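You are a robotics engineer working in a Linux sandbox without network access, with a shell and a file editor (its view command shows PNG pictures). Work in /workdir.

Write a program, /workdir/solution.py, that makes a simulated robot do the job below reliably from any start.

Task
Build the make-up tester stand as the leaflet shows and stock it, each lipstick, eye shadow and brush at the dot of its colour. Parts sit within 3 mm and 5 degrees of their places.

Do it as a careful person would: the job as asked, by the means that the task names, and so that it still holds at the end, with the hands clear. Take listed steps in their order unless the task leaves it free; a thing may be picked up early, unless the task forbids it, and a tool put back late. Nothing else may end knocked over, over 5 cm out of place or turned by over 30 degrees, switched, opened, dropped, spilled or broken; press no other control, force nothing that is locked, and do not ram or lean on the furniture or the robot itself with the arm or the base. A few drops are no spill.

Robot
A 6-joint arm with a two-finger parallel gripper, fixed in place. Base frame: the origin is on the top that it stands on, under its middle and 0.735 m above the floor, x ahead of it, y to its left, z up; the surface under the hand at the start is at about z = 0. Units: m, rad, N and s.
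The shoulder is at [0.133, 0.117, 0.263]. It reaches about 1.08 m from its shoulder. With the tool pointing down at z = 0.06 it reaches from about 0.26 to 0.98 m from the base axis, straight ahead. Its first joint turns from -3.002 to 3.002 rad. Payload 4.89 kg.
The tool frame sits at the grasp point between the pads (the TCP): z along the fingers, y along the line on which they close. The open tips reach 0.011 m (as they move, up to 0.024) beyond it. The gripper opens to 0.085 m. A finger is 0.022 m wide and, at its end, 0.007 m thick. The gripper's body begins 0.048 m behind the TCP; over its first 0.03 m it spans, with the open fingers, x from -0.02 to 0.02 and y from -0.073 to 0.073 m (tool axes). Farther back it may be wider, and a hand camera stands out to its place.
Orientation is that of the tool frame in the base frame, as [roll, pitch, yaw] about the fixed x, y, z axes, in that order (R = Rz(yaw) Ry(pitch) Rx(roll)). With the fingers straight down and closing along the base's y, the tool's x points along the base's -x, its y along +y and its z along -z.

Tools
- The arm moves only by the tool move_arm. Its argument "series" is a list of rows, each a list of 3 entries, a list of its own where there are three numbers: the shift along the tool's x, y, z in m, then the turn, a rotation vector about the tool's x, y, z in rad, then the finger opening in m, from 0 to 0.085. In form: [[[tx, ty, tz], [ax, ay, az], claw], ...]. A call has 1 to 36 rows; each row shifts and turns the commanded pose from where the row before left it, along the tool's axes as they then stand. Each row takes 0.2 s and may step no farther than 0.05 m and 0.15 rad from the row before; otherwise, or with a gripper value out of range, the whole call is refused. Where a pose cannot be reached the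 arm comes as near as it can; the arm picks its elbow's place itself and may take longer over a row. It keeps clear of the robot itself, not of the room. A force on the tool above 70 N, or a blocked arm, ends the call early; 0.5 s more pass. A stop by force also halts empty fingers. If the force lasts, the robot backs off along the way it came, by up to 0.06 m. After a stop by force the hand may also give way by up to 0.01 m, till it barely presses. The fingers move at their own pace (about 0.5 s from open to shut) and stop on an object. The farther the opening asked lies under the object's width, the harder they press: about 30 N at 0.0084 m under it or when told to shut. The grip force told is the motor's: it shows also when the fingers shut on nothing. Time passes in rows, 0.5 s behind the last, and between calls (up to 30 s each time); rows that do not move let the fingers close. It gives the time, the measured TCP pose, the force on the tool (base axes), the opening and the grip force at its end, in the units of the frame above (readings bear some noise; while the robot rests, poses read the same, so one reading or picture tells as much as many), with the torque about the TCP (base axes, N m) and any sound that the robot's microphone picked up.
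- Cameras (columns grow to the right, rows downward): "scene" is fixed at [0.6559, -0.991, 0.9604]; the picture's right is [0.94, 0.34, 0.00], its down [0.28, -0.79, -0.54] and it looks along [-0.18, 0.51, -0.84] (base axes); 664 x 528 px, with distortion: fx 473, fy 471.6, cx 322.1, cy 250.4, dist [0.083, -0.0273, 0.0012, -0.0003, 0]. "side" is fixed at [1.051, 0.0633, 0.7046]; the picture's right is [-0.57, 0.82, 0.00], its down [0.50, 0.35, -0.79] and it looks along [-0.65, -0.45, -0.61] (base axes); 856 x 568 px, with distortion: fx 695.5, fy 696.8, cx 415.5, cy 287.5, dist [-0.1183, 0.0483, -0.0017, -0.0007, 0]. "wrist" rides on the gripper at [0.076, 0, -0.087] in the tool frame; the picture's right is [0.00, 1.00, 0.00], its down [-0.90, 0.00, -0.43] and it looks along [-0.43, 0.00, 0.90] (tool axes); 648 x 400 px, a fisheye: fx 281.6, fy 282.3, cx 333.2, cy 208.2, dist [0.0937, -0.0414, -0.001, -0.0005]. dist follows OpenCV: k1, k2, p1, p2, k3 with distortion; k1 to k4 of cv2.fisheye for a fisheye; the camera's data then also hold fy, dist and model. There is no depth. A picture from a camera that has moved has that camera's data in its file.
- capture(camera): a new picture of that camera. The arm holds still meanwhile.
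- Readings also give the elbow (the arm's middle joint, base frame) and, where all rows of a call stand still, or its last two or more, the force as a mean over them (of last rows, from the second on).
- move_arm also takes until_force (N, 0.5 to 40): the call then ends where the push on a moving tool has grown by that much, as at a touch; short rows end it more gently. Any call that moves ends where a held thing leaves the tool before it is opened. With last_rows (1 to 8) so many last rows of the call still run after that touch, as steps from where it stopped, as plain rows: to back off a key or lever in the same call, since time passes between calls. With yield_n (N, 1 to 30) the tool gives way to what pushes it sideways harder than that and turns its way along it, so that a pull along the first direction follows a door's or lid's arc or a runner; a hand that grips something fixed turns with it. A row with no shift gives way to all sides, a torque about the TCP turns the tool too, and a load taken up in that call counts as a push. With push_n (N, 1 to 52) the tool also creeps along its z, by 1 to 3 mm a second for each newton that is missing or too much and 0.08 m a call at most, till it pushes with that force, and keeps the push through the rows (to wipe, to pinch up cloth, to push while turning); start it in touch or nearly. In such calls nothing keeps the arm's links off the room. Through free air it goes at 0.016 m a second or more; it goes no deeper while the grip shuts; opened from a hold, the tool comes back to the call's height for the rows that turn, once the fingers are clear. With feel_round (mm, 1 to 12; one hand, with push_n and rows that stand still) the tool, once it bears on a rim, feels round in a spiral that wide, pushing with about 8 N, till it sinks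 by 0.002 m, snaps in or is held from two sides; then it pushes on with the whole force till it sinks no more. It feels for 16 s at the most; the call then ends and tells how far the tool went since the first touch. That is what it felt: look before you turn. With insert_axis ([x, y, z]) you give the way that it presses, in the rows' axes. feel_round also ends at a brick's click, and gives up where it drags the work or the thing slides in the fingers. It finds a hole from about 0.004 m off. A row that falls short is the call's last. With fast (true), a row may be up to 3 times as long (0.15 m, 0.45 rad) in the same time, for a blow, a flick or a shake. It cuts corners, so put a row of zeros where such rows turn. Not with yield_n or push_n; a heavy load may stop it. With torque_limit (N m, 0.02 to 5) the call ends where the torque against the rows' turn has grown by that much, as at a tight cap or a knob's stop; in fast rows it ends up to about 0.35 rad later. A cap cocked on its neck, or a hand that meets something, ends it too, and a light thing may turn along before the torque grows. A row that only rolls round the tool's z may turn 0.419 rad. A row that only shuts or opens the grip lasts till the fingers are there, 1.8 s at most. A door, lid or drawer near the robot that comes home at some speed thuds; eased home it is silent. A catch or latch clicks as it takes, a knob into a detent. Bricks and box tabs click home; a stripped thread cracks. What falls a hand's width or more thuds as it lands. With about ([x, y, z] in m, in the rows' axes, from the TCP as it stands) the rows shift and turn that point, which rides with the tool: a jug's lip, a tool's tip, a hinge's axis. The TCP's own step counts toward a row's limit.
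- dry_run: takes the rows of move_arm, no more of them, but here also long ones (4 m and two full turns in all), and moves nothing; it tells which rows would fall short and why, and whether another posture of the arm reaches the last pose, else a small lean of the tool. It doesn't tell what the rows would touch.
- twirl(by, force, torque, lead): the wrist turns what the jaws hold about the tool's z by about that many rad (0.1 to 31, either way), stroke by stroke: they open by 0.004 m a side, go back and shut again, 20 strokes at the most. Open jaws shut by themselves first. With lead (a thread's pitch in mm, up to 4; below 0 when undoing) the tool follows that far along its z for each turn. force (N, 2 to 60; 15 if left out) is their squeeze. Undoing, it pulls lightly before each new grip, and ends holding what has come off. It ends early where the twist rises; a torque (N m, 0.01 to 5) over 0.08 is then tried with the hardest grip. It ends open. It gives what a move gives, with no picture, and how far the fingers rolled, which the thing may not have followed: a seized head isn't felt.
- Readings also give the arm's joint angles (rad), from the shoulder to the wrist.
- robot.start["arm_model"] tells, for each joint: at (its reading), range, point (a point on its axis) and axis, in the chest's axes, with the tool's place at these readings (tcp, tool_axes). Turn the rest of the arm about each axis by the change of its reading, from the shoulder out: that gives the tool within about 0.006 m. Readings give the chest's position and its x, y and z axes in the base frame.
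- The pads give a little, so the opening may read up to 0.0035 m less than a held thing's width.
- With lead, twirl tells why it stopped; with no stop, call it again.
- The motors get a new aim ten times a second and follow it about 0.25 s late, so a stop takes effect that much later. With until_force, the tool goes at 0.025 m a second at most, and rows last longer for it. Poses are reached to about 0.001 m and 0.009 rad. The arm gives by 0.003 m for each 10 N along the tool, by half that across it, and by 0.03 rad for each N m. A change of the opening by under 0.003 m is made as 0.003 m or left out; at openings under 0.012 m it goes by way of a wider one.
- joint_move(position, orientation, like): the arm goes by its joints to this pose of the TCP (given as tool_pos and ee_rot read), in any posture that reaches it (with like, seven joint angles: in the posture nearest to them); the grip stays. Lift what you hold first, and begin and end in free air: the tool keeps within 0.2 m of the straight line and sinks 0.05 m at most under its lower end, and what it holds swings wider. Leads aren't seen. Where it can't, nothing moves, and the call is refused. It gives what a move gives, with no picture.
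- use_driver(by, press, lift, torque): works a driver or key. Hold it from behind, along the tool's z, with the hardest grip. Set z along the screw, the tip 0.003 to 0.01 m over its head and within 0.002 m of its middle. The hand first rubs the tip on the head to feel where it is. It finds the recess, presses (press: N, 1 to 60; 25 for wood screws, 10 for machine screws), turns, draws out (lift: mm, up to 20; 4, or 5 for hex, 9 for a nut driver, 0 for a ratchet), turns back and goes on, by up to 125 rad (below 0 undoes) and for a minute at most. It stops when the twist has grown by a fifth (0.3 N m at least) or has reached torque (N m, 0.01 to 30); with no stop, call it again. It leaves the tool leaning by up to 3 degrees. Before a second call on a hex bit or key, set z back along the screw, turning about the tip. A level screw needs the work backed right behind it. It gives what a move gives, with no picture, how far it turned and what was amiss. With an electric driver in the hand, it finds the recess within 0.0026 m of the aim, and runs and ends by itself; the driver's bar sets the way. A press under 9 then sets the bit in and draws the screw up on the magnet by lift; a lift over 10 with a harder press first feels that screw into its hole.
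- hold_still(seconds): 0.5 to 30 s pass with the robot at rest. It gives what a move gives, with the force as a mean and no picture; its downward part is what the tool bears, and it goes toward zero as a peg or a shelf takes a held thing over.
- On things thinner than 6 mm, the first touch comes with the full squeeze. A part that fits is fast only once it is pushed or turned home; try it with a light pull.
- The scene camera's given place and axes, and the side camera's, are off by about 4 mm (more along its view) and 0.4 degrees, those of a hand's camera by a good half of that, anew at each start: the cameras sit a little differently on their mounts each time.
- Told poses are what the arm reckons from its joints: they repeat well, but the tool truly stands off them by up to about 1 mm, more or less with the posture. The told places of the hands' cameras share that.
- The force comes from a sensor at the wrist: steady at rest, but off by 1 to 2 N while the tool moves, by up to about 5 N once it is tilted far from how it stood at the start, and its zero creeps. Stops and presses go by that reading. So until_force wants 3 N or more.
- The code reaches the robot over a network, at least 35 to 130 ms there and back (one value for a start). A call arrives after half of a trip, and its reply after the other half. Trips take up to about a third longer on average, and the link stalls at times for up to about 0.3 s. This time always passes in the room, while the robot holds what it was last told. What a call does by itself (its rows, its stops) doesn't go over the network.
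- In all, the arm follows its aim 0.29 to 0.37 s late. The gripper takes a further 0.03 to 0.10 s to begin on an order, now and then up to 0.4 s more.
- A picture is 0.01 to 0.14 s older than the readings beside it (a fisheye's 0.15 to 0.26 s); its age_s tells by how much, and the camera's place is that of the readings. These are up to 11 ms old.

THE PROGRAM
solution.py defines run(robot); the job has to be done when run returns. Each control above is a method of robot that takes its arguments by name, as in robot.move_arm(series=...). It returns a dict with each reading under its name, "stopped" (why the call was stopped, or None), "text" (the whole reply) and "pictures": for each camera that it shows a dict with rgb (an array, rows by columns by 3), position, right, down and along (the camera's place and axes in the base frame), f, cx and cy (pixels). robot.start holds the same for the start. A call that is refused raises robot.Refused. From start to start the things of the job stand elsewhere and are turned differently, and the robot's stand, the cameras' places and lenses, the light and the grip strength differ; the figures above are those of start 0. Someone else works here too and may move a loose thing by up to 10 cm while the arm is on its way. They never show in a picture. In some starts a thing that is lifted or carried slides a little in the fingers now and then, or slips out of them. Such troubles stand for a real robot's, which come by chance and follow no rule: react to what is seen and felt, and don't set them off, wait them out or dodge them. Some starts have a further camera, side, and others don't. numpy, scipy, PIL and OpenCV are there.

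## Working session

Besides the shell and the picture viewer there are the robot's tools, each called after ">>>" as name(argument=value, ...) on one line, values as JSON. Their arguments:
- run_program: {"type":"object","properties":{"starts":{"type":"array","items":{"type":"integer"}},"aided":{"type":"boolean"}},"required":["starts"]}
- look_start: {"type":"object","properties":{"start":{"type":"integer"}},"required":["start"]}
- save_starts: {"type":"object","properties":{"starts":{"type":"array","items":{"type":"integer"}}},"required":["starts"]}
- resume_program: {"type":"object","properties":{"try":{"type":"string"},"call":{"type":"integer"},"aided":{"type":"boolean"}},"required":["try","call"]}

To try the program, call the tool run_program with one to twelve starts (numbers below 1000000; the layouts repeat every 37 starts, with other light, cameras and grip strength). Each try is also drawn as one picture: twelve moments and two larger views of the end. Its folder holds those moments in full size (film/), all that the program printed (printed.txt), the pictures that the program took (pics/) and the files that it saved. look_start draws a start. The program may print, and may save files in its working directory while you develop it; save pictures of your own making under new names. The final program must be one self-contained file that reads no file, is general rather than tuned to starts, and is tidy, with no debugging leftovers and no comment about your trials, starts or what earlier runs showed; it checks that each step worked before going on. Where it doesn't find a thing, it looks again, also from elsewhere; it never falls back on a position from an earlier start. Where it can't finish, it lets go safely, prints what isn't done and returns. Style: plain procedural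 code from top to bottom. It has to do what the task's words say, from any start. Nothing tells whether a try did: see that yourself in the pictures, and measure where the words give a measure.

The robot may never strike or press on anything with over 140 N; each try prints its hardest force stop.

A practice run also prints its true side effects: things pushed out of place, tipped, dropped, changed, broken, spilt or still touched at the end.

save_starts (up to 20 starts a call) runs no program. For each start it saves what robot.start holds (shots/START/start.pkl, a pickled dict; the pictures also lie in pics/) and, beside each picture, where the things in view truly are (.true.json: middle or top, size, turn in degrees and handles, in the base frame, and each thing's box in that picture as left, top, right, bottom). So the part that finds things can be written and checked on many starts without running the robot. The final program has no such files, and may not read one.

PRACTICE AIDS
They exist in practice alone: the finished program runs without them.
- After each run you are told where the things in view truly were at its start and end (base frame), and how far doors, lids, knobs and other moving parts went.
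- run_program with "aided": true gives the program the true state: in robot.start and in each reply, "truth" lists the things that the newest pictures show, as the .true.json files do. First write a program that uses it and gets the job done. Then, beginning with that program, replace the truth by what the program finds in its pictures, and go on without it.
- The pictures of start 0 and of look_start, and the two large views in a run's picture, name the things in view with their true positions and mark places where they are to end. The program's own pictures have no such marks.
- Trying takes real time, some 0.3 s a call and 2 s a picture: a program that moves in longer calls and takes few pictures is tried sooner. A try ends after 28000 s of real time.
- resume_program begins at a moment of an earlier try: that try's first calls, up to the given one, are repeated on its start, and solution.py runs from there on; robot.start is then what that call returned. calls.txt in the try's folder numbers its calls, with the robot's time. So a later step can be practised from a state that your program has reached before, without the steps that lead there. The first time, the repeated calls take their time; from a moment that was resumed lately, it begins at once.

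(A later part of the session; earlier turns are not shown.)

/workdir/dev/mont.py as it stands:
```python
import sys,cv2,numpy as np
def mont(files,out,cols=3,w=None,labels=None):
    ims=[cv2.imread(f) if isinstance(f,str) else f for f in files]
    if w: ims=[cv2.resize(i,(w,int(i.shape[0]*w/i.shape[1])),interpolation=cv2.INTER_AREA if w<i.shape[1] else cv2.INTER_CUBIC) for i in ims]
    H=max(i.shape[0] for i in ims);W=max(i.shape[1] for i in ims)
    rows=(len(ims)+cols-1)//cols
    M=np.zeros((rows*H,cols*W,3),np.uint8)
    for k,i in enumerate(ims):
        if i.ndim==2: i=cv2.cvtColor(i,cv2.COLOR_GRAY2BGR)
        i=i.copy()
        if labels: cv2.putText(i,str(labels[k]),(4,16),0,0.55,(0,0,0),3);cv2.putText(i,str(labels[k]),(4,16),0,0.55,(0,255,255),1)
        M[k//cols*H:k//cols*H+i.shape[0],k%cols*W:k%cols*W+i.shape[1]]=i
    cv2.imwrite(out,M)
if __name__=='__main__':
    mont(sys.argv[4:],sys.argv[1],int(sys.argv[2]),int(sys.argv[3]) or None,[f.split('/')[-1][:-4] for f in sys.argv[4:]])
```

```bash
cd /workdir; cat src/i_grip.py src/j_work.py
```

```text
# ------------------------------------------------------------------ choosing a grip

def rolls(wide, high):
    return [(X * i * np.pi / 2, high if i % 2 else wide) for i in range(4)]


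# For each kind, in millimetres and best first: the pairs of faces (their turn, and the width between them),
# the places of the pads along x and along z, and how far the thing is drawn out of and led into a seat.
# The header is taken off its middle, so that the hand camera sees its end.
GRIPS = {"leaflet": ([(0 * Z, 3), (Z * np.pi, 3)], (0, 40, -40), (290,), 10, 10),
         "riser": (rolls(30, 28), (0, 25, -25, 50, -50), (17, 20, 25), 15, 6),
         "lipstick": ([(0 * Z, 18)], (0,), (28, 32, 24), 18, 14.5),
         "shadow": ([(0 * Z, 36)], (0,), (17,), 12, 6),
         "post": ([(0 * Z, 14), (Z * np.pi / 2, 18)], (0,), (105, 120, 85, 65), 28, 18),
         "mirror": ([(0 * Z, 4)], (0, 25, -25, 50, -50), (72, 86), 30, 117),
         "header": (rolls(23, 31), (-20, -40, -58, -75, 20, 40, 58, 75), (14, 20, 25), 18, 12),
         "brush": ([(0 * Z, 10.3)], (0,), (66, 76, 55, 86, 44), 28, 18)}


def grips(thing):
    """The ways to hold a thing, best first: their cost, the tool's pose in the thing's frame, and the width."""
    faces, alongs, heights, _, _ = GRIPS[thing.kind]
    own, found = thing.shape.blocks, []
    tilts = np.arange(-90, 91, 7.5 if thing.kind == "brush" else 15)
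    for (face, (spin, width)), x, (rank, z), depth, tilt in product(enumerate(faces), alongs, enumerate(heights),
                                                                    (9, 4, -1), tilts):
        axes = turn(Y * np.radians(tilt)) @ DOWN
        tool = pose_of((x * MM, own[0, 1], z * MM) + axes[:, 2] * (depth * MM - tip_reach(width * MM)), axes)
        cost = 0.3 * face + abs(x - alongs[0]) / 60 + 0.15 * rank + (9 - depth) / 10 + (tilt / 45) ** 2 + 0.1 * (tilt != 0)
        found.append((cost, pose_of(own[0, :3], turn(spin)) @ shifted(tool, -own[0, :3]), width * MM))
    hands = {w * MM: np.vstack([hand_blocks((w + 7) * MM)[:2], hand_blocks((w + 2) * MM)[2:]]) for _, w in faces}
    free = clearance(np.array([placed(tool, hands[width]) for _, tool, width in found]), own)
    return sorted([grip for grip, gap in zip(found, free) if gap > 0.002], key=lambda grip: grip[0])


def likenesses(thing):
    """The turns about its z axis that leave a thing the same."""
    return [upright(0, 0, 0, yaw) for yaw in np.arange(0, 6.28, thing.period or np.pi / 12)]


def backed(pose, distance):
    return shifted(pose, -distance * pose[:3, 2])


def stand_off(thing, pose, tool):
    """How far the hand must back off from a grip for its finger tips to be clear of the thing."""
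    local = carried(inverse(tool) @ pose, thing.points)
    return 0.025 + 0.014 - local[np.abs(local[:, 0]) < 0.02, 2].min()


def is_sensible(hand):
    """Whether the fingers point down or level, with neither of them under the other."""
    return hand[2, 2] < 0.05 and abs(hand[2, 1]) < 0.6


def best_access(job, thing, pose, tool, width, rise):
    """Of the hand poses that hold a thing at a pose with this grip, the best one: cost, likeness and opening."""
    options = [(like, pose @ like @ tool) for like in likenesses(thing)]
    options = [(like, hand) for like, hand in options if is_sensible(hand) and within_easy_reach(hand)]
    if not options:
        return None
    bottom = bottom_of(placed(pose, thing.shape.blocks))
    floor = placed(upright(*pose[:2, 3], bottom), [block(400, 400, (-20, 0))])
    ground = np.vstack([obstacles(job, [thing])] + [floor] * int(bottom < 0.01))
    options = [option for option, free in zip(options, room([o[1] for o in options], width + 0.006, ground)) if free > 0.0012]
    if not options:
        return None
    away = stand_off(thing, np.eye(4), tool)
    ways = [[hand] + [backed(hand, away * s) for s in (0.25, 0.6, 1)] + [shifted(hand, Z * rise * s) for s in (0.5, 1)]
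            for _, hand in options]
    others = [t for t in standing(job, [thing, job.base]) if not (t.done and t.kind == "riser")]
    world, choices = np.vstack([ROBOT_STAND, blocks_of(others)]), []
    for side, extra in ((0.007, 0), (0.003, 0.25)):
        free = room([p for way in ways for p in way], width + 2 * side, world).reshape(len(ways), -1).min(1)
        for (like, hand), way, gap in zip(options, ways, free):
            if gap > 0.0008:
                cost = extra + 2 * max(0, 1 - gap / 0.009) ** 2 + strain(hand) + 0.04 * effort(job.hand, hand)
                choices.append((cost, like, width + 2 * side, way))
    for cost, like, opening, way in sorted(choices, key=lambda choice: choice[0]):
        if room(way, opening, ground).min() > 0.0008:
            return cost, like, opening
    return None


def strain(pose):
    """A cost that grows as the joints near their limits."""
    joints = joints_at(pose)
    return (np.maximum(0, 1 - np.minimum(joints - JOINT_LOW, JOINT_HIGH - joints) / 0.4) ** 2).sum() * 0.5


def plan_carry(job, thing, target, lead_in):
    """The best grip with which a thing can be both taken and set down at a target pose, or None."""
    best, likes = None, likenesses(thing)
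    for cost, tool, width in grips(thing):
        if best is not None and cost > best.cost - 0.15:
            break
        if not all(any(is_sensible(pose @ like @ tool) for like in likes) for pose in (thing.pose, target)):
            continue
        take = best_access(job, thing, thing.pose, tool, width, GRIPS[thing.kind][3] * MM)
        put = take and best_access(job, thing, target, tool, width, lead_in + 0.012)
        if put:
            cost += take[0] + put[0] + sum(apart(tool, failed)[1] < 0.1 for failed in thing.failed_grips)
            if best is None or cost < best.cost:
                best = SimpleNamespace(cost=cost, grip=tool, tool=take[1] @ tool, width=width, opening=take[2],
                                       target=target, spin=put[1] @ inverse(take[1]), release=put[2], direct=False)
    return best


# ------------------------------------------------------------------ taking a part

def seat_of(job, part):
    """Where a part belongs, given how the things that are to hold it stand."""
    pose = job.base.pose @ part.seat
    if part.kind == "lipstick":
        holes = carried(job.riser.pose, np.outer(RISER_HOLES, X * MM))
        pose[:2, 3] = holes[length(holes - pose[:3, 3]).argmin(), :2]
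    if part.kind in ("mirror", "header"):
        left, right = (carried(post.pose, Z * 0.13) for post in job.posts)
        pose = upright(*(left + right)[:2] / 2, pose[2, 3], np.arctan2(right[1] - left[1], right[0] - left[0]))
    return pose


def depth_of(part):
    return GRIPS[part.kind][4] * MM


def side_view(job, pose, point):
    """A picture of a point with the hand turned as at a pose, but from another side than from there; or None."""
    ahead = length(point - carried(pose, job.camera[:3, 3]))
    places = [pose @ pose_of((x * (ahead + back), y * (ahead + back), -back)) for back in (0.03, 0.06, 0.09, 0.13)
              for x, y in ((-0.3, 0.4), (-0.3, -0.4), (0, 0.5), (0, -0.5), (-0.5, 0))]
    free = room(places, job.gap, obstacles(job), load_blocks(job))
    for place in [place for place, gap in zip(places, free) if gap > 0.012 and within_easy_reach(place)][:4]:
        if travel(job, place):
            return snapshot(job)
    return view_from_above(job, point, 0.26)


def plan_detour(job, part):
    """A plan to set a part down where one has been taken from, so that it can go from there to its seat; or None.

    It is turned on the table; a bar that lies on its side is stood on its end.
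    """
    pose, world, plans = part.pose, obstacles(job, [part])[1:], []
    rest = part.rests[2] if part.kind in BARS and not is_upright(pose) else pose
    rest = shifted(rest, -middle_of(part, rest) * (1, 1, 0) - Z * bottom_of(placed(rest, part.shape.blocks)))
    yaws = np.arange(0, 6.28, np.pi / 6 if part.period or not is_upright(pose) else 7)
    targets = np.array([upright(*place[:2], 0.004, yaw) @ rest for place in job.vacated for yaw in yaws]).reshape(-1, 4, 4)
    free = clearance(placed(targets, part.shape.blocks), world, 0.06)
    for target in targets[np.argsort(-free, kind="stable")][:min(48, (free > 0.02).sum())]:
        plan = plan_carry(job, part, target, 0)
        part.pose = target
        onward = plan and plan_carry(job, part, seat_of(job, part), depth_of(part))
        part.pose = pose
        if onward:
            plans.append((plan.cost + onward.cost, plan))
            if plans[-1][0] < 1.5 + 0.3 * len(plans):
                break
    return min(plans, key=lambda pair: pair[0])[1] if plans else None


def choose_plan(job, part):
    """The plan to carry a part to its seat, or else to a better place to take it from; or None."""
    plan = plan_carry(job, part, seat_of(job, part), depth_of(part))
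    if plan is not None:
        plan.direct = True
    elif part.kind not in HOLDERS or not is_upright(part.pose):
        plan = plan_detour(job, part)
        note("detour", plan is not None)
    return plan


def come_near(job, part):
    """Bring the open hand to just before a part and measure the part from there. Returns the plan, or None."""
    views = []
    for _ in range(4):
        plan, expected = choose_plan(job, part), middle_of(part)
        if plan is None:
            note("no plan")
            part.pose = None
            return None
        start = backed(part.pose @ plan.tool, stand_off(part, np.eye(4), plan.tool))
        job.gap = plan.opening if views else max(plan.opening, 0.05)
        if views and not travel(job, start):
            note("no way")
            part.failed_grips.append(plan.grip)
            return None
        views = views[:1] + [snapshot(job) if views else side_view(job, start, expected)]
        if views[-1] is None or not confirm(job, views[-1:], part) or len(views) > 1 and not confirm(job, views, part):
            part.pose = None
            return None
        check_neighbours(job, views[-1:], part)
        if len(views) > 1 and length(middle_of(part) - expected) < 0.004:
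            note("plan", part.name, plan.cost, np.degrees(angle_between(plan.tool[:3, 2], -Z)), plan.tool[:3, 3] * 1000, plan.opening, "at", part.pose[:3, 3] * 1000, part.pose[:2, 2])
            return plan
    return None


def take(job, part, plan):
    """Close in on a part, grip it and lift it clear; says whether it is in the hand."""
    grip, start = part.pose @ plan.tool, job.hand
    move(job, [backed(grip, stand_off(part, np.eye(4), plan.tool))])
    unloaded = job.reading["wrist_force"][2]
    stop = move(job, [backed(grip, 0.004)], until_force=5) or move(job, [grip], until_force=5)
    if not stop:
        move(job, gap=plan.width - SQUEEZE, rest=4)
    note("grip", stop, (inverse(grip) @ job.hand)[:3, 3] * 1000, job.reading["finger_gap"], job.reading["grasp_force"], job.reading["wrist_force"])
    if not stop and holds(job) and -0.0045 < job.reading["finger_gap"] - plan.width < 0.0025:
        hold, grip = inverse(job.hand) @ part.pose, job.hand
        job.load, job.hold = part, shifted(hold, -Y * carried(hold, plan.tool[:3, 3])[1])
        way_out = part.pose[:3, 2] if is_upright(part.pose) else Z
        move(job, [shifted(grip, way_out * GRIPS[part.kind][3] * MM)], step=0.008, rest=3)
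        note("lifted", job.reading["finger_gap"], job.reading["wrist_force"][2] - unloaded)
        if holds(job) and unloaded - job.reading["wrist_force"][2] < 3.2:
            job.vacated += [middle_of(part)] * (part.kind not in HOLDERS)
            return True
        if holds(job):
            move(job, [grip], until_force=10)
        else:
            start = shifted(job.hand, Z * 0.01)
        job.load = None
    move(job, gap=max(plan.opening, job.reading["finger_gap"] + 0.006 * holds(job)), rest=3)
    move(job, [start], step=0.015)
    part.pose, part.lost = None, True
    part.failed_grips.append(plan.grip)
    return False


# ------------------------------------------------------------------ setting a part in its place

# Where to try again, in millimetres: along the pads, where the hold is least certain, and across them.
SEARCH = [(0, 0)] * 3 + [(2, 0), (-2, 0), (0, 1.5), (0, -1.5), (4, 0), (-4, 0), *product((2.5, -2.5), (2, -2))]


def level_axes(hand):
    """Along the pads on the level, across them, and up."""
    return np.array([unit(np.cross(hand[:3, 1], Z)), hand[:3, 1], Z]).T


def measure_hold(job, view, hold, doubt):
    """Measure how the part sits in the fingers, near the expected hold.

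    It is taken to have turned between the pads if that fits better by more than the doubt.
    """
    part, axes = job.load, level_axes(job.hand)
    job.hold, view.load = hold, NOTHING
    if part.kind != "mirror":
        kept, turned = (fit_shape([view], part.shape, job.hand @ hold, [0.001, 0.001, 1e-4, 0.004, swing, 0.004],
                                  axes=axes, pivot=inverse(hold)[:3, 3], reaches=reaches)
                        for swing, reaches in ((0.004, (6, 4, 3, 2, 2)), (0.08, (24, 16, 10, 6, 4, 3, 2, 2))))
        for f in (kept, turned):
            note("hold", (f.pose - job.hand @ hold)[:3, 3] @ axes * 1000, np.degrees(turn_of(f.pose[:3, :3] @ (job.hand @ hold)[:3, :3].T) @ axes), f.share, f.support)
        job.hold = inverse(job.hand) @ (turned if turned.share > kept.share + doubt else kept).pose
    view.load = placed(job.hand, load_blocks(job))


def measure_hosts(job, views, part):
    """Measure the base and whatever else is to hold a part; says whether the base is where it was."""
    hosts = [job.base] + {"lipstick": [job.riser], "mirror": job.posts, "header": job.posts}.get(part.kind, [])
    for host in hosts:
        screens = screens_for(job, host)
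        lean, shift = (0.02, 0.0005) if host.kind == "post" else (1e-4, 0.003)
        fit = fit_shape(views, host.shape, host.pose, [shift, shift, 1e-4, lean, lean, 0.015], screens,
                        reaches=(8, 5, 3, 2, 2))
        note("host", host.name, (fit.pose - host.pose)[:3, 3] * 1000, np.degrees(turn_of(fit.pose[:3, :3] @ host.pose[:3, :3].T)), fit.share, fit.support)
        if fit.share > 0.35:
            settle(job, host, fit.pose)
        elif host is job.base and (fit.share > 0 or part.kind != "lipstick"):
            return False
    return True


def find_base(job):
    """Find the base again, together with what is built on it."""
    stand, place = make_stand(job.base, [part for part in job.parts if part.done]), job.base.pose[:3, 3]
    for distance in (0.36, 0.45):
        if stand.pose is None:
            find_things(job, views_of(job, place, distance), [stand], place, 0.25)
    if stand.pose is None:
        find_from_afar(job, stand)
    settle(job, job.base, stand.pose)


def held_over(job, seat, height):
    """The hand's pose at which the part in it is this high over a seat."""
    return shifted(seat, Z * height) @ inverse(job.hold)


def height_over(job, seat):
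    return (job.hand @ job.hold)[2, 3] - seat[2, 3]


def carry_over(job, seat, height):
    """Carry the part to over a place, if there is room high enough for it to have slid down in the fingers."""
    goals = (held_over(job, seat, height + spare) for spare in (0.032, 0.022, 0.012))
    return any(within_easy_reach(goal) and travel(job, goal) for goal in goals)


def aim(job, part, plan, hold):
    """Carry the part over its seat and measure both from there; returns the seat, or None."""
    for _ in range(3):
        seat, views = seat_of(job, part) @ plan.spin, []
        for side in (-1, 1) if part.kind in ("mirror", "header") else ():
            if travel(job, held_over(job, seat, depth_of(part) + 0.014) @ pose_of((-0.09, side * 0.045, -0.05))):
                views.append(snapshot(job))
        if not carry_over(job, seat, depth_of(part)):
            return None
        view = snapshot(job)
        measure_hold(job, view, hold, 0.09)
        if measure_hosts(job, views + [view], part):
            return seat_of(job, part) @ plan.spin
        find_base(job)
    return None


def lower(job, seat, force, least=-0.008):
    """Lower the part towards a seat until it bears; returns how far it is still above the seat."""
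    stop = move(job, [held_over(job, seat, least)], until_force=force)
    note("touch", force, bool(stop), (inverse(seat) @ job.hand @ job.hold)[:3, 3] * 1000, job.reading["wrist_force"], job.reading["ft_torque"])
    return height_over(job, seat)


def lead_in(job, seat, depth):
    """Lower the part into a seat, with a firmer push once it is past the rim; returns how far it is still above it."""
    if not move(job, [held_over(job, seat, depth + 0.008)], until_force=4):
        move(job, [held_over(job, seat, depth + 0.004)], until_force=4)
    left = height_over(job, seat) if job.reading["stopped"] else lower(job, seat, 4)
    if 0.0015 < left < depth - 0.0012:
        left = lower(job, shifted(job.hand @ job.hold, -Z * left), 12)
    return left


def feel_slide(job, seat, depth):
    """Set the part on the rim beside its seat and lift it again; returns how far it has slid down in the fingers."""
    sides = [shifted(seat, job.hand[:3, 1] * (way, way, 0)) for way in (0.0055, -0.0055)]
    free = room([held_over(job, side, depth) for side in sides], job.reading["finger_gap"], obstacles(job))
    move(job, [held_over(job, sides[free.argmax()], height_over(job, seat))])
    slide = lower(job, sides[free.argmax()], 4, depth - 0.002) - depth + 0.0005
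    move(job, [shifted(job.hand, Z * 0.012)], step=0.008, rest=4)
    note("slide", slide * 1000)
    return slide


def insert(job, part, plan):
    """Lead the part into its seat, trying round about if it meets the rim; says whether it is down on the floor.

    The mirror goes in so deep that a slide in the fingers cannot be mistaken for a touch on the rim.
    """
    depth, hold, deep = depth_of(part), job.hold, part.kind == "mirror"
    seat = aim(job, part, plan, hold)
    for attempt, (along, across) in enumerate(SEARCH):
        if seat is None or not holds(job):
            return False
        left = lead_in(job, shifted(seat, level_axes(job.hand) @ (along, across, 0) * MM), depth)
        if not holds(job) or -0.005 < left < (0.04 if deep else min(depth - 0.0025, 0.004)):
            return holds(job)
        move(job, [shifted(job.hand, Z * max(0.006, np.clip(left, 0, 0.035) + depth + 0.005 - left))], step=0.008, rest=4)
        slide = left - depth if deep or not holds(job) else feel_slide(job, seat, depth)
        hold = shifted(hold, -slide * job.hand[2, :3]) if slide > 0.003 else hold
        view = snapshot(job)
        measure_hold(job, view, hold, np.inf if attempt else 0.03)
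        seat = seat_of(job, part) @ plan.spin if measure_hosts(job, [view], part) else aim(job, part, plan, hold)
    return False


def let_go(job, opening):
    """Open the fingers a little and draw them back from the part."""
    part = job.load
    settle(job, part, job.hand @ job.hold)
    away = stand_off(part, part.pose, job.hand)
    move(job, gap=opening, rest=4)
    job.load = None
    move(job, [backed(job.hand, away)], step=0.012)


def note_drop(job):
    """The part has left the fingers: it is to be looked for under the hand."""
    part, job.load = job.load, None
    part.last, part.pose, part.lost = job.hand @ job.hold, None, True
    note("DROP", part.name, part.last[:3, 3])
    move(job, [shifted(job.hand, Z * 0.02)])


def set_down(job, place, opening):
    """Set the part in the hand down at a place, or else where it is."""
    depth = GRIPS[job.load.kind][3] * MM - 0.01
    if not carry_over(job, place, depth):
        place = shifted(job.hand @ job.hold, -Z * lowest(job, job.hand))
    if holds(job):
        lead_in(job, place, depth)
        let_go(job, opening)
    else:
        note_drop(job)


# ------------------------------------------------------------------ checking a step

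def fit_in_seat(job, views, part, pose):
    """Fit a part that is near a pose in its seat. A brush's glossy handle mirrors the base, so it is left out."""
    screens = np.vstack([screens_for(job, part)] + [placed(pose, [rod(12, (0, 76))])] * (part.kind == "brush"))
    fit = fit_shape(views, part.shape, pose, [0.001, 0.001, 0.002, 0.01, 0.01, 0.01 if part.period else 1e-4], screens,
                    reaches=(4, 3, 2, 2))
    fit.proof = colour_proof(views, part, fit.pose, screens)
    fit.score = (fit.share + 0.25 * fit.proof) * (fit.support > 0.08)
    return fit


def sits(job, views, part):
    """Whether the pictures show a part down in its seat; if so, that is noted."""
    seat = seat_of(job, part)
    fit = fit_in_seat(job, views, part, seat)
    off, tilt = middle_of(part, fit.pose) - middle_of(part, seat), apart(seat, fit.pose)[1]
    note("sits?", part.name, off * 1000, np.degrees(tilt), fit.proof, fit.share, fit.support)
    part.seen = fit.score > 0.5 and np.abs(off).max() < 0.0025 and tilt < 0.06
    if part.seen:
        settle(job, part, seat)
    return part.seen


def leans(job, views, part):
    """Whether the pictures show a brush leaning on the rim of its hole; if so, its pose is noted."""
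    poses = [seat_of(job, part) @ pose_of(axes=turn(way * 0.07)) for way in circle(10)]
    fit = max((fit_in_seat(job, views, part, pose) for pose in poses), key=lambda fit: fit.score)
    note("leans?", part.name, fit.pose[:3, 2], fit.score)
    if fit.score > 0.55:
        settle(job, part, fit.pose)
    return fit.score > 0.55


def check_seat(job, part, views):
    """Look whether a part that was felt to be home sits in its seat; if it is seen elsewhere, it is no longer done."""
    for distance in (None, 0.22, 0.28):
        views = views_of(job, middle_of(part), distance) if distance else views
        if not measure_hosts(job, views, part):
            find_base(job)
        if sits(job, views, part):
            return True
    seat, part.done, part.lost = seat_of(job, part), False, True
    if not (part.kind == "brush" and leans(job, views, part) or confirm(job, views, part)):
        part.pose = None
        look_over(job, seat[:3, 3])
    if part.pose is None or length(middle_of(part) - middle_of(part, seat)) < 0.0025 and is_upright(part.pose):
        note("unseen", part.name, part.pose is None)
        part.done = True
        settle(job, part, seat)
    return part.done


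def put_in(job, part):
    """Find a part, take it, set it in its seat and look at it there; it is tried again if any of this fails."""
    for _ in range(6):
        if part.pose is None:
            survey(job, [part])
            if part.pose is not None and part.kind in BARS and part.lost:
                find_right_side(job, part)
        if part.done or part.pose is None:
            return
        plan = come_near(job, part)
        if plan is None or not take(job, part, plan):
            continue
        if plan.direct and insert(job, part, plan):
            part.done = True
            let_go(job, plan.release)
            views = [snapshot(job), side_view(job, job.hand, middle_of(part))]
            check_seat(job, part, [view for view in views if view is not None])
        elif not holds(job):
            note_drop(job)
        elif plan.direct:
            part.failed_grips.append(plan.grip)
            set_down(job, part.last, plan.opening)
        else:
            set_down(job, plan.target @ plan.spin, plan.release)
```

```bash
cd /workdir; cat src/k_leaflet.py src/y_start.py src/z_run.py; cat dev/hooks.py dev/exp4.py dev/exp5.py; cat dev/edit.py dev/data.py; ls dev runs | head -150
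```

```text
# ------------------------------------------------------------------ the leaflet

def in_shoulders_way(job, pose, margin=0.025):
    sweep = arm_blocks([(swing, 0, 1, 1, 1, 0) for swing in np.arange(-2.4, 1.1, 0.1)])[:, :2]
    return clearance(sweep, placed(pose, job.leaflet.shape.blocks)).min() < margin


def look_at_leaflet(job):
    """Measure the leaflet with the hand camera; returns the views."""
    leaflet = job.leaflet
    for _ in range(3):
        views, last, leaflet.pose = views_of(job, carried(leaflet.pose, (0.1, 0, 0.12)), 0.4), leaflet.pose, None
        find_things(job, views, [leaflet], middle_of(leaflet, last), 0.3)
        if leaflet.pose is not None:
            return views
        find_from_afar(job, leaflet)
    return []


def slide_leaflet(job, choose_target):
    """Take the leaflet by its upper edge and move it, just off the table, to the pose that a function picks."""
    leaflet = job.leaflet
    for _ in range(4):
        views = look_at_leaflet(job)
        target = choose_target(job, views)
        if target is None or apart(target, leaflet.pose)[0] < 0.012:
            return
        plan = plan_carry(job, leaflet, target, 0)
        if plan is None:
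            return
        grip, goal = leaflet.pose @ plan.tool, target @ plan.tool
        away, opening = stand_off(leaflet, leaflet.pose, grip), 0.03
        job.gap = opening
        if not travel(job, backed(grip, away)):
            leaflet.failed_grips.append(plan.grip)
            continue
        if not move(job, [grip], until_force=5):
            move(job, gap=0, rest=4)
            note("leaflet gap", job.reading["finger_gap"], job.reading["wrist_force"])
            if job.reading["finger_gap"] > 0.0004:
                goal = shifted(job.hand, goal[:3, 3] - grip[:3, 3])
                stop = move(job, [shifted(job.hand, Z * 0.006), shifted(goal, Z * 0.006)], step=0.012)
                note("carried", stop, job.reading["wrist_force"], job.reading["finger_gap"])
                move(job, [shifted(job.hand, -Z * 0.006)], step=0.003, until_force=4)
                leaflet.pose = job.hand @ inverse(plan.tool)
        move(job, gap=opening, rest=3)
        move(job, [backed(job.hand, away)], step=0.02)


def place_aside(job, views):
    """The nearest free pose along the table at which the leaflet is out of the shoulder's sweep."""
    leaflet, pose = job.leaflet, job.leaflet.pose
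    if not in_shoulders_way(job, pose, 0.018):
        return None
    along = pose[:3, 0] * np.sign(pose[:3, 0] @ (pose[:3, 3] - SHOULDER))
    back = unit(pose[:3, 1] * (1, 1, 0))
    small = [part for part in job.parts if part.kind in ("lipstick", "shadow") and part.pose is None]
    find_things(job, views[:1], small, pose[:3, 3] + 0.3 * along, 0.15)
    world, choices = np.vstack([ROBOT_STAND, blocks_of(standing(job, [leaflet]))]), []
    for slant in (0.45, 0.8, 1.2, 0.2):
        way = [shifted(pose, (along + slant * back) * d) for d in np.arange(0.02, 0.26, 0.01)]
        last = next((i for i, station in enumerate(way) if not in_shoulders_way(job, station)), len(way) - 1)
        free = clearance(placed(way[:last + 1], leaflet.shape.blocks), world, 0.025)
        choices.append((4 * min(free.min(), 0.008) + free[-1], way[last]))
    for part in small:
        part.pose = None
    return max(choices, key=lambda choice: choice[0])[1]


def place_back(job, _):
    """The free pose that is nearest to where the leaflet stood."""
    back = unit(job.leaflet_home[:3, 1] * (1, 1, 0))
    choices = [shifted(job.leaflet_home, back * d) for d in (0.012, 0.02, 0.03, 0.04)]
    free = clearance(placed(choices, job.leaflet.shape.blocks), blocks_of(standing(job, [job.leaflet])), 0.005)
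    return choices[free.argmax()]


# ------------------------------------------------------------------ the job

def start_job(robot):
    job = SimpleNamespace(robot=robot, gap=OPEN, mount=np.eye(4), load=None, hold=None,
                          leaflet=make_leaflet(), base=make_base(), parts=make_parts(), leaflet_home=None,
                          vacated=[])
    job.riser, job.posts = job.parts[0], [part for part in job.parts if part.kind == "post"]
    job.things = [job.leaflet, job.base] + job.parts
    note_reading(job, robot.start)
    job.camera = inverse(job.hand) @ make_view(robot.start["pictures"]["wrist"]).told
    return job


def prepare(job):
    """Find the large things, make room for the arm, measure the camera and find the parts."""
    find_from_afar(job, job.leaflet)
    find_from_afar(job, job.base)
    if in_shoulders_way(job, job.leaflet.pose):
        job.leaflet_home = job.leaflet.pose
        slide_leaflet(job, place_aside)
        note("leaflet", job.leaflet_home[:3, 3], job.leaflet.pose[:3, 3])
    calibrate(job)
    survey(job, job.parts)


def order_cost(job, parts):
    """How awkward the grips are if some parts are put in in this order."""
    poses, total = [part.pose for part in parts], 0
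    for part in [part for part in parts if part.pose is not None]:
        plan = plan_carry(job, part, seat_of(job, part), depth_of(part))
        total += 100 if plan is None else plan.cost ** 2
        part.pose = seat_of(job, part)
    for part, pose in zip(parts, poses):
        part.pose = pose
    return total


def best_order(job, parts):
    """The order of the parts of one step in which they are least in each other's way."""
    return min(permutations(parts), key=lambda order: order_cost(job, order)) if 1 < len(parts) < 4 else parts


def build(job):
    """Do the leaflet's steps in their order, then look over the whole stand and mend what is amiss."""
    for _ in range(3):
        for _, step in groupby(job.parts, lambda part: part.kind):
            parts = list(step)
            for _ in range(2):
                for part in best_order(job, [part for part in parts if not part.done]):
                    note("=====", part.name)
                    put_in(job, part)
            if not all(part.done for part in parts):
                raise RuntimeError("a step of the leaflet could not be finished")
        note("===== inspection")
        views = views_of(job, carried(job.base.pose, Z * 0.05), 0.33, 3)
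        measure_hosts(job, views, job.riser)
        uppermost = [part for part in job.parts if part.kind not in ("riser", "post", "mirror")]
        if all([sits(job, views, part) or check_seat(job, part, views) for part in uppermost]):
            return


def tidy_up(job):
    """Set down what is still in the hand, return the leaflet and lift the hand clear."""
    if job.load is not None:
        set_down(job, job.load.last, job.reading["finger_gap"] + 0.012)
    if job.leaflet_home is not None:
        slide_leaflet(job, place_back)
    clear = raised(job.hand, max(0, 0.22 - lowest(job, job.hand)))
    if clear is not None:
        travel(job, clear)


def run(robot):
    job = start_job(robot)
    for steps in ((prepare, build), (tidy_up,)):
        try:
            for step in steps:
                step(job)
        except (RuntimeError, robot.Refused) as trouble:
            print("Stopped:", trouble)
    left = [part.name for part in job.parts if not part.done]
    unseen = [part.name for part in job.parts if part.done and not part.seen]
    print("Not done: " + ", ".join(left) if left else "The stand is built and stocked.")
    if unseen:
        print("Felt to be home, but not seen there: " + ", ".join(unseen))


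import pickle, time as _time
LOG = []
def _r(x):
    if isinstance(x, np.ndarray): return np.round(x, 4).tolist()
    if isinstance(x, (float, np.floating)): return round(float(x), 4)
    return x
JOB = [None]
NOTES = open('notes.txt', 'w')
def note(*a):
    print(f"{JOB[0].reading['t']:6.1f}" if JOB[0] else '', *[_r(x) for x in a], file=NOTES, flush=True)
_snapshot, _start_job, _move = snapshot, start_job, move
def snapshot(job):
    v = _snapshot(job); import sys
    LOG.append(dict(tag=sys._getframe(1).f_code.co_name + '<' + sys._getframe(2).f_code.co_name, hand=job.hand, gap=job.reading["finger_gap"], place=v.told[:3, 3], held=v.load, drift=TRUTH[1] and np.round(np.array(apart(job.hand, hand_pose(TRUTH[1]))) * (1000, 57.3), 2), t=job.reading['t'], load=job.load and job.load.name, hold=job.hold,
                    poses={t.name: t.pose for t in job.things}, done=[t.name for t in job.parts if t.done], holders={t.name: t.holder for t in job.parts}))
    v.number = len(LOG) - 1; LOG[-1]['truth'] = T = TRUTH[0]
    if T and job.load is not None:
        t = [x for x in (T.values() if isinstance(T, dict) else T) if isinstance(x, dict) and x.get('name') in (job.load.name, 'lipstick ' + job.load.name)] or ([T[n] for n in (job.load.name, 'lipstick ' + job.load.name) if n in T] if isinstance(T, dict) else [])
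        if t: note('TRUE-hold', (np.array(t[0]['centre']) - carried(job.hand @ job.hold, (job.load.points.min(0) + job.load.points.max(0)) / 2)) * 1000 @ np.array([unit(np.cross(job.hand[:3, 1], Z)), job.hand[:3, 1], Z]).T, {k: v for k, v in t[0].items() if k in ('tilt', 'lean', 'up', 'tilt_deg')})
    return v
TRUTH = [None, None]
class Spy:
    def __init__(s, r): s.r = r
    def __getattr__(s, k): return getattr(s.r, k)
    def capture(s, **k):
        x = s.r.capture(**k); TRUTH[0] = x.get('truth'); TRUTH[1] = x if 'tool_pos' in x else None; return x
def start_job(robot):
    robot = Spy(robot)
    JOB[0] = _start_job(robot); return JOB[0]
def move(job, poses=(), *a, **k):
    stop = _move(job, poses, *a, **k)
    if stop and 'until_force' not in k and 'push_n' not in k: note('STOPPED', stop)
    elif len(poses) and not stop and 'push_n' not in k and apart(job.hand, poses[-1])[0] > 0.003: note('SHORT', apart(job.hand, poses[-1]), job.reading['joint angles'], job.reading['text'][:200].replace('\n', ' '))
    return stop
def save():
    job = JOB[0]
    pickle.dump(dict(log=LOG, mount=job.mount, poses={t.name: t.pose for t in job.things}), open('log.pkl', 'wb'))

_run = run
def run(robot):
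    try: _run(robot)
    finally: save()

def run(robot):
    """resume with the state of an earlier log"""
    D = pickle.load(open(f'/workdir/runs/{RESUME[0]}/log.pkl', 'rb'))
    robot.start['pictures'] = {}
    for c in ('wrist', 'scene', 'side'):
        try: robot.start['pictures'][c] = robot.capture(camera=c)['pictures'][c]
        except Exception as e: pass
    job = start_job(robot); job.mount = D['mount']
    log = [e for e in D['log'] if e['t'] <= RESUME[1]]; e = log[-1]
    for t in job.things:
        t.pose = t.last = e['poses'][t.name]; t.done = t.seen = t.name in e['done']
    for t in job.parts:
        t.holder = e['holders'][t.name]
        if t.done and t.kind not in HOLDERS:
            job.vacated.append(middle_of(t, [x['poses'][t.name] for x in log if t.name not in x['done'] and x['poses'][t.name] is not None][-1]))
    try:
        scenario(job, robot)
    finally: save()
def sub(path, old, new, count=1):
    path='/workdir/'+path; s=open(path).read(); assert old in s, (path, old[:70]); open(path,'w').write(s.replace(old,new) if count==0 else s.replace(old,new,count))
def cut(path, a, b, new=''):
    path='/workdir/'+path; s=open(path).read(); i=s.index(a); j=s.index(b,i) if b else len(s); open(path,'w').write(s[:i]+new+s[j:])
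from dbg import *
import time,re
L=lib(); globals().update({k:v for k,v in L.items() if not k.startswith('__')})
def nt(*a): print(*[np.round(x,3) if isinstance(x,(np.ndarray,float,np.floating)) else x for x in a])
L['note']=lambda *a:None
from fake import Fake
S8=[0,1,7,12,4,3,9,24,33,5,15]
def load(run):
    s=int(run.split('start')[1]); D=pickle.load(open(f'/workdir/runs/{run}/log.pkl','rb'))
    P=sorted(glob.glob(f'/workdir/runs/{run}/pics/*_wrist.png'))[1:]
    job=start_job(Fake(s%37,L)); job.mount=D['mount']
    job.leaflet.pose=D['poses']['leaflet']; job.base.pose=D['poses']['base']
    assert len(P)==len(D['log']),(len(P),len(D['log']))
    class Lazy(dict):
        def __missing__(s,i):
            e=D['log'][i]; p=picture(P[i]); p['position']=e.get('place',p['position']); ld=[t for t in job.things if t.name==e['load']]; s[i]=make_view(p,job.mount,placed(e['hand'],hand_blocks(e['gap'])[:-3]),e.get('held',placed(e['hand']@e['hold'],ld[0].shape.blocks) if ld else NOTHING)); s[i].file=P[i]; return s[i]
    return job,D,Lazy()
def visits(run):
    job,D,V=load(run)
    N=[l for l in open(f'/workdir/runs/{run}/notes.txt') if ' visit ' in l]
    ts=[float(l.split()[0]) for l in N]+[1e9]; pl=[np.array(eval(l.split('visit')[1])) for l in N]
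    return job,[(p,[V[i] for i,e in enumerate(D['log']) if a<e['t']<=b+0.05 and e['t']>a+0.1]) for p,a,b in zip(pl,ts,ts[1:])]
def tpose(T,name):
    n={'riser':'lipstick riser'}.get(name,name)
    if n not in T: return None
    t=T[n]; m=t.get('middle') or t.get('centre'); return np.array(m),t
if __name__=='__main__': print(list(truth(0).values())[1])
dev:
_lib.py
ba.py
ba0.pkl
bias.py
br.py
build.sh
cam.py
cb.py
cf.py
col.py
data.py
dbg.py
dims.py
dims2.py
edit.py
exp1.py
exp2.py
exp3.py
exp4.py
exp5.py
exp_common.py
fake.py
fin.py
foot.py
hdr.py
hh.py
hooks.py
hv.py
leaf.pkl
leaf.py
lf.py
lib0.py
ls.py
mont.py
n.sh
np.py
plate.py
post.py
ps.py
py.py
sg.py
sh2.py
show.py
t1.py
t10.py
t11.py
t12.py
t2.py
t3.py
t4.py
t5.py
t6.py
t7.py
t8.py
t9.py
tr.py
w2.py
why.py
x0.pkl

runs:
003_start0
004_start0
005_start33
006_start33
007_start15
007_start33
007_start4
008_start0
008_start1
008_start12
008_start15
008_start17
008_start24
008_start3
008_start33
008_start4
008_start5
008_start7
008_start9
009_start7
010_start0
010_start12
010_start7
011_start0
011_start7
012_start1
012_start14
012_start15
012_start16
012_start17
012_start2
012_start3
012_start4
012_start5
012_start6
012_start8
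012_start9
013_start1
013_start39
013_start41
013_start42
013_start43
013_start46
013_start50
013_start51
013_start52
013_start53
014_start1
014_start39
014_start42
014_start43
014_start50
014_start52
014_start53
015_start39
016_start39
016_start42
016_start53
016_start55
016_start56
016_start57
017_start53
017_start55
017_start56
017_start57
017_start58
017_start59
018_start60
018_start61
018_start62
018_start63
018_start64
018_start65
018_start66
018_start67
018_start68
018_start69
018_start70
018_start71
```

```bash
cd /workdir; cat dev/fin.py; cat dev/ps.py; cat dev/fake.py; cat dev/why.py; python3 dev/fin.py 018 2>&1 | tail -30
```

```text
# montage of the last inspection pictures of runs; prints worst seat readings
import sys,glob,pickle,re,numpy as np,cv2
sys.path.insert(0,'/workdir/dev')
from mont import mont
from dbg import picture,lib
L=lib(); ims=[];lab=[]
for r in sorted(sum((glob.glob('/workdir/runs/'+a+'*') for a in sys.argv[1:]),[])):
    P=sorted(glob.glob(r+'/pics/*_wrist.png'))[1:]
    N=open(r+'/notes.txt').read().split('===== inspection')
    D=pickle.load(open(r+'/log.pkl','rb')); t0=float(N[-2].split()[-1]) if len(N)>1 else 0
    ii=[i for i,e in enumerate(D['log']) if e['t']>t0+.1][:3]
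    for i in ii[:1]+ii[2:]:
        v=L['make_view'](picture(P[i])); c=L['project'](v,L['carried'](D['poses']['base'],np.array([0,0.02,.07])))
        im=cv2.copyMakeBorder(cv2.imread(P[i]),200,200,200,200,0); x,y=np.int32(c)+200
        ims.append(im[y-135:y+135,x-160:x+160]); lab.append(r.split('/')[-1])
    last={}
    for l in open(r+'/notes.txt'):
        m=re.search(r'sits\? ([a-z ]+) \[(.*?)\] (\S+) (\S+) (\S+) (\S+)',l)
        if m: last[m[1]]=(np.abs(eval('['+m[2]+']')).max(),float(m[3]),float(m[5]))
    print(r.split('/')[-1],len(last),[(k,round(float(a),1),round(b,1),round(c,2)) for k,(a,b,c) in last.items() if a>1.5 or b>1.8 or c<.45])
mont(ims,'/workdir/v/a.png',4,480,lab)
# offline planning check on all layouts with true poses
from why import *
import multiprocessing as mp
def setup(s,seed=0):
    rng=np.random.default_rng(s*100+seed); job=start_job(Fake(s,L)); T=truth(s); c=lambda t:np.array(t.get('middle') or t.get('centre'))
    yaw=lambda t:np.radians(t.get('yaw',t.get('turn',0)))
    f=f'/tmp/leaf{s}.pkl'
    if not os.path.exists(f): find_from_afar(job,job.leaflet); pickle.dump(job.leaflet.pose,open(f,'wb'))
    job.leaflet.pose=pickle.load(open(f,'rb'))
    b=T['tester stand base']; settle(job,job.base,upright(*c(b)[:2],0,yaw(b)))
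    B=np.array([c(T[n+' brush']) for n in('eye','bronzer','blush')]); u=unit((B[2]-B[0])*(1,1,0)); ry=np.arctan2(u[1],u[0]); fr=upright(*B[1,:2],.004,ry)
    for t in job.parts:
        n={'riser':'lipstick riser'}.get(t.name,t.name)
        if n in T:
            m=c(T[n]); p=upright(*m[:2],max(0,m[2]-t.points[:,2].max()/2),yaw(T[n]) if t.period else 0)
            if t.kind=='lipstick' and m[2]<.02: p=upright(m[0]-.035,m[1],0,0)@t.rests[1]
        else: p=fr@upright(*np.array({'left post':(-105,0),'right post':(-155,0),'mirror':(-49.5,58),'header':(-54,-63)}[n])*MM,0)
        if seed: p=shifted(p,rng.normal(0,.001,3)*(1,1,.5))
        settle(job,t,p)
    if in_shoulders_way(job,job.leaflet.pose):
        p=place_aside(job,[])
        if p is not None:
            pl=plan_carry(job,job.leaflet,p,0); job.gap=.03
            if pl is None: print(s,'NO leaflet plan')
            elif route(job,job.hand,backed(job.leaflet.pose@pl.tool,.06)) is None: print(s,'no leaflet way')
            job.leaflet.pose=p
    return job
def step(job,t):
    plan=plan_carry(job,t,seat_of(job,t),depth_of(t))
    if plan is None: return 'NOPLAN'
    start=backed(t.pose@plan.tool,stand_off(t,np.eye(4),plan.tool)); job.gap=max(plan.opening,.05); msg=''
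    if side_view(job,start,middle_of(t)) is None: msg+='noside '
    job.gap=plan.opening
    if not travel(job,start): return 'NOWAY-take'
    g=t.pose@plan.tool; move(job,[g,shifted(g,Z*GRIPS[t.kind][3]*MM)],gap=plan.width-.009); job.load,job.hold=t,inverse(plan.tool)
    seat=seat_of(job,t)@plan.spin
    L['holds']=lambda job:True
    if not carry_over(job,seat,depth_of(t)): job.load=None; return 'NOWAY-put'
    if height_over(job,seat)<depth_of(t)+.03: msg+='low '
    move(job,[held_over(job,seat,0)]); t.done=True; let_go(job,plan.release)
    if side_view(job,job.hand,middle_of(t)) is None: msg+='noside2 '
    return msg+(f'{plan.cost:.1f}' if plan.cost>2 else '')
def one(s):
    t0=time.time(); L['snapshot']=lambda job:True; job=setup(s,int(os.environ.get('SEED',0))); out=[]
    def P():
        for k in dict.fromkeys(t.kind for t in job.parts):
            g=[t for t in job.parts if t.kind==k]
            yield from best_order(job,g) if k in os.environ.get('KINDS',k) else g
    for t in P():
        if t.kind not in os.environ.get('KINDS',t.kind): r='skip'
        else:
            r=step(job,t)
            if r: out.append(t.name+':'+r)
        if not t.done: t.done=True; settle(job,t,seat_of(job,t)); job.hand=job.robot.H=hand_pose(job.robot.start)
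    return s,round(time.time()-t0),out
if __name__=='__main__':
    for s,t,o in mp.Pool(2).imap(one,[int(a) for a in sys.argv[1:]] or range(37)):
        if o: print(s,f'{t}s',*o,flush=True)
# kinematic stand-in for smoke tests: wrist pictures are warped from the scene picture onto the table plane
from dbg import *
import time
class Fake:
    class Refused(Exception): pass
    def __init__(s,n,L):
        s.L=L; s.start=start(n); s.H=L['hand_pose'](s.start); s.t=0; s.gap=0.085
        s.cam=L['inverse'](s.H)@L['make_view'](s.start['pictures']['wrist']).told; s.scene=L['make_view'](s.start['pictures']['scene'])
    def move_arm(s,series,**k):
        from scipy.spatial.transform import Rotation as R
        assert 1<=len(series)<=36
        for a,b,g in series:
            assert np.linalg.norm(a)<=0.05 and np.linalg.norm(b)<=0.15
            s.H=s.H@s.L['pose_of'](a,s.L['turn'](b)); s.t+=0.2; s.gap=max(g,0.002)
        return dict(t=s.t,tool_pos=s.H[:3,3].tolist(),ee_rot=R.from_matrix(s.H[:3,:3]).as_euler('xyz').tolist(),stopped=None,finger_gap=s.gap,wrist_force=[0,0,0],text='')
    def capture(s,camera):
        p=dict(s.start['pictures'][camera])
        if camera=='wrist':
            C=s.H@s.cam; p.update(position=C[:3,3],right=C[:3,0],down=C[:3,1],along=C[:3,2]); v=s.L['make_view'](p)
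            h,w=v.image.shape[:2]; px=np.stack(np.meshgrid(np.arange(w),np.arange(h)),-1).reshape(-1,2)
            r=s.L['rays'](v,px); P=C[:3,3]+r*((0.02-C[2,3])/np.minimum(r[:,2:],-1e-3))
            p['rgb']=s.L['sample'](s.scene.image,s.L['project'](s.scene,P)).reshape(h,w,3)
        return {'pictures':{camera:p}}
if __name__=='__main__':
    os.chdir('/tmp'); L={'__name__':'x'}; exec(compile(open('/workdir/solution.py').read(),'/workdir/solution.py','exec'),L)
    os.chdir('/tmp'); t0=time.time(); L['run'](Fake(int(sys.argv[1]),L)); print('cpu',time.time()-t0)
from data import *
def why(job,pose,gap,but=(),load=NOTHING):
    j=joints_at(pose)
    if j is None: return 'unreach'
    hands=placed([pose],np.vstack([hand_blocks(gap),load])); arms=arm_blocks([j]); ends=np.concatenate([hands,arms[:,5:]],1)
    d={'easy':-1 if not within_easy_reach(pose) else 1,'self':clearance(ends,arms[:,:2],.04)[0]-.01,'col':clearance(ends,ROBOT_COLUMN)[0]}
    for n,b in [('table',TABLE[None]),('stand',ROBOT_STAND)]+[(t.name,blocks_of([t])) for t in standing(job,but)]+[('H'+t.name,t.holder) for t in job.parts if len(t.holder)]:
        d['h-'+n]=clearance(hands,b)[0]; d['a-'+n]=clearance(arms,b,.04)[0]-.01
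    return {k:round(v*1000,1) for k,v in d.items() if v<float(os.environ.get("LIM",.003))}
def state(run,name,i=-1):
    job,D,V=load(run); e=D['log'][i]
    for t in job.things: t.pose=e['poses'][t.name]; t.last=t.pose; t.done=t.name in e['done'] and t.name!=name
    for t in job.parts: t.holder=e['holders'][t.name]
    job.hand=e['hand']; t=[x for x in job.things if x.name==name][0]
    if t.pose is None: t.pose=[x['poses'][name] for x in D['log'] if x['poses'][name] is not None][-1]
    return job,t
if __name__=='__main__':
    job,t=state(sys.argv[1],sys.argv[2],int(sys.argv[3])); seen=set()
    for cost,tool,w in grips(t):
        tilt=round(np.degrees(np.arctan2(tool[0,2],-tool[2,2])))
        if tilt in seen or not 0<=tilt<=45: continue
        seen.add(tilt)
        for nm,p in(('take',t.pose),('put',seat_of(job,t))): print(tilt,nm,[why(job,p@l@tool,w+.006,[t]) for l in likenesses(t)])
018_start60 19 []
018_start61 6 []
018_start62 19 [('beige lipstick', 1.8, 0.3, 0.63), ('red lipstick', 1.9, 0.2, 0.64)]
018_start63 19 [('pink lipstick', 1.7, 0.1, 0.6)]
018_start64 19 [('beige lipstick', 0.3, 0.0, 0.45), ('orange lipstick', 1.3, 0.2, 0.43), ('brown lipstick', 2.2, 0.3, 0.61), ('header', 0.3, 0.1, 0.24), ('bronzer brush', 1.1, 0.4, 0.44)]
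018_start65 19 []
018_start66 19 [('orange lipstick', 1.9, 0.2, 0.57)]
018_start67 19 []
018_start68 19 []
018_start69 19 [('pink lipstick', 1.9, 0.1, 0.57), ('orange lipstick', 1.8, 0.2, 0.55)]
018_start70 19 []
018_start71 14 []
```

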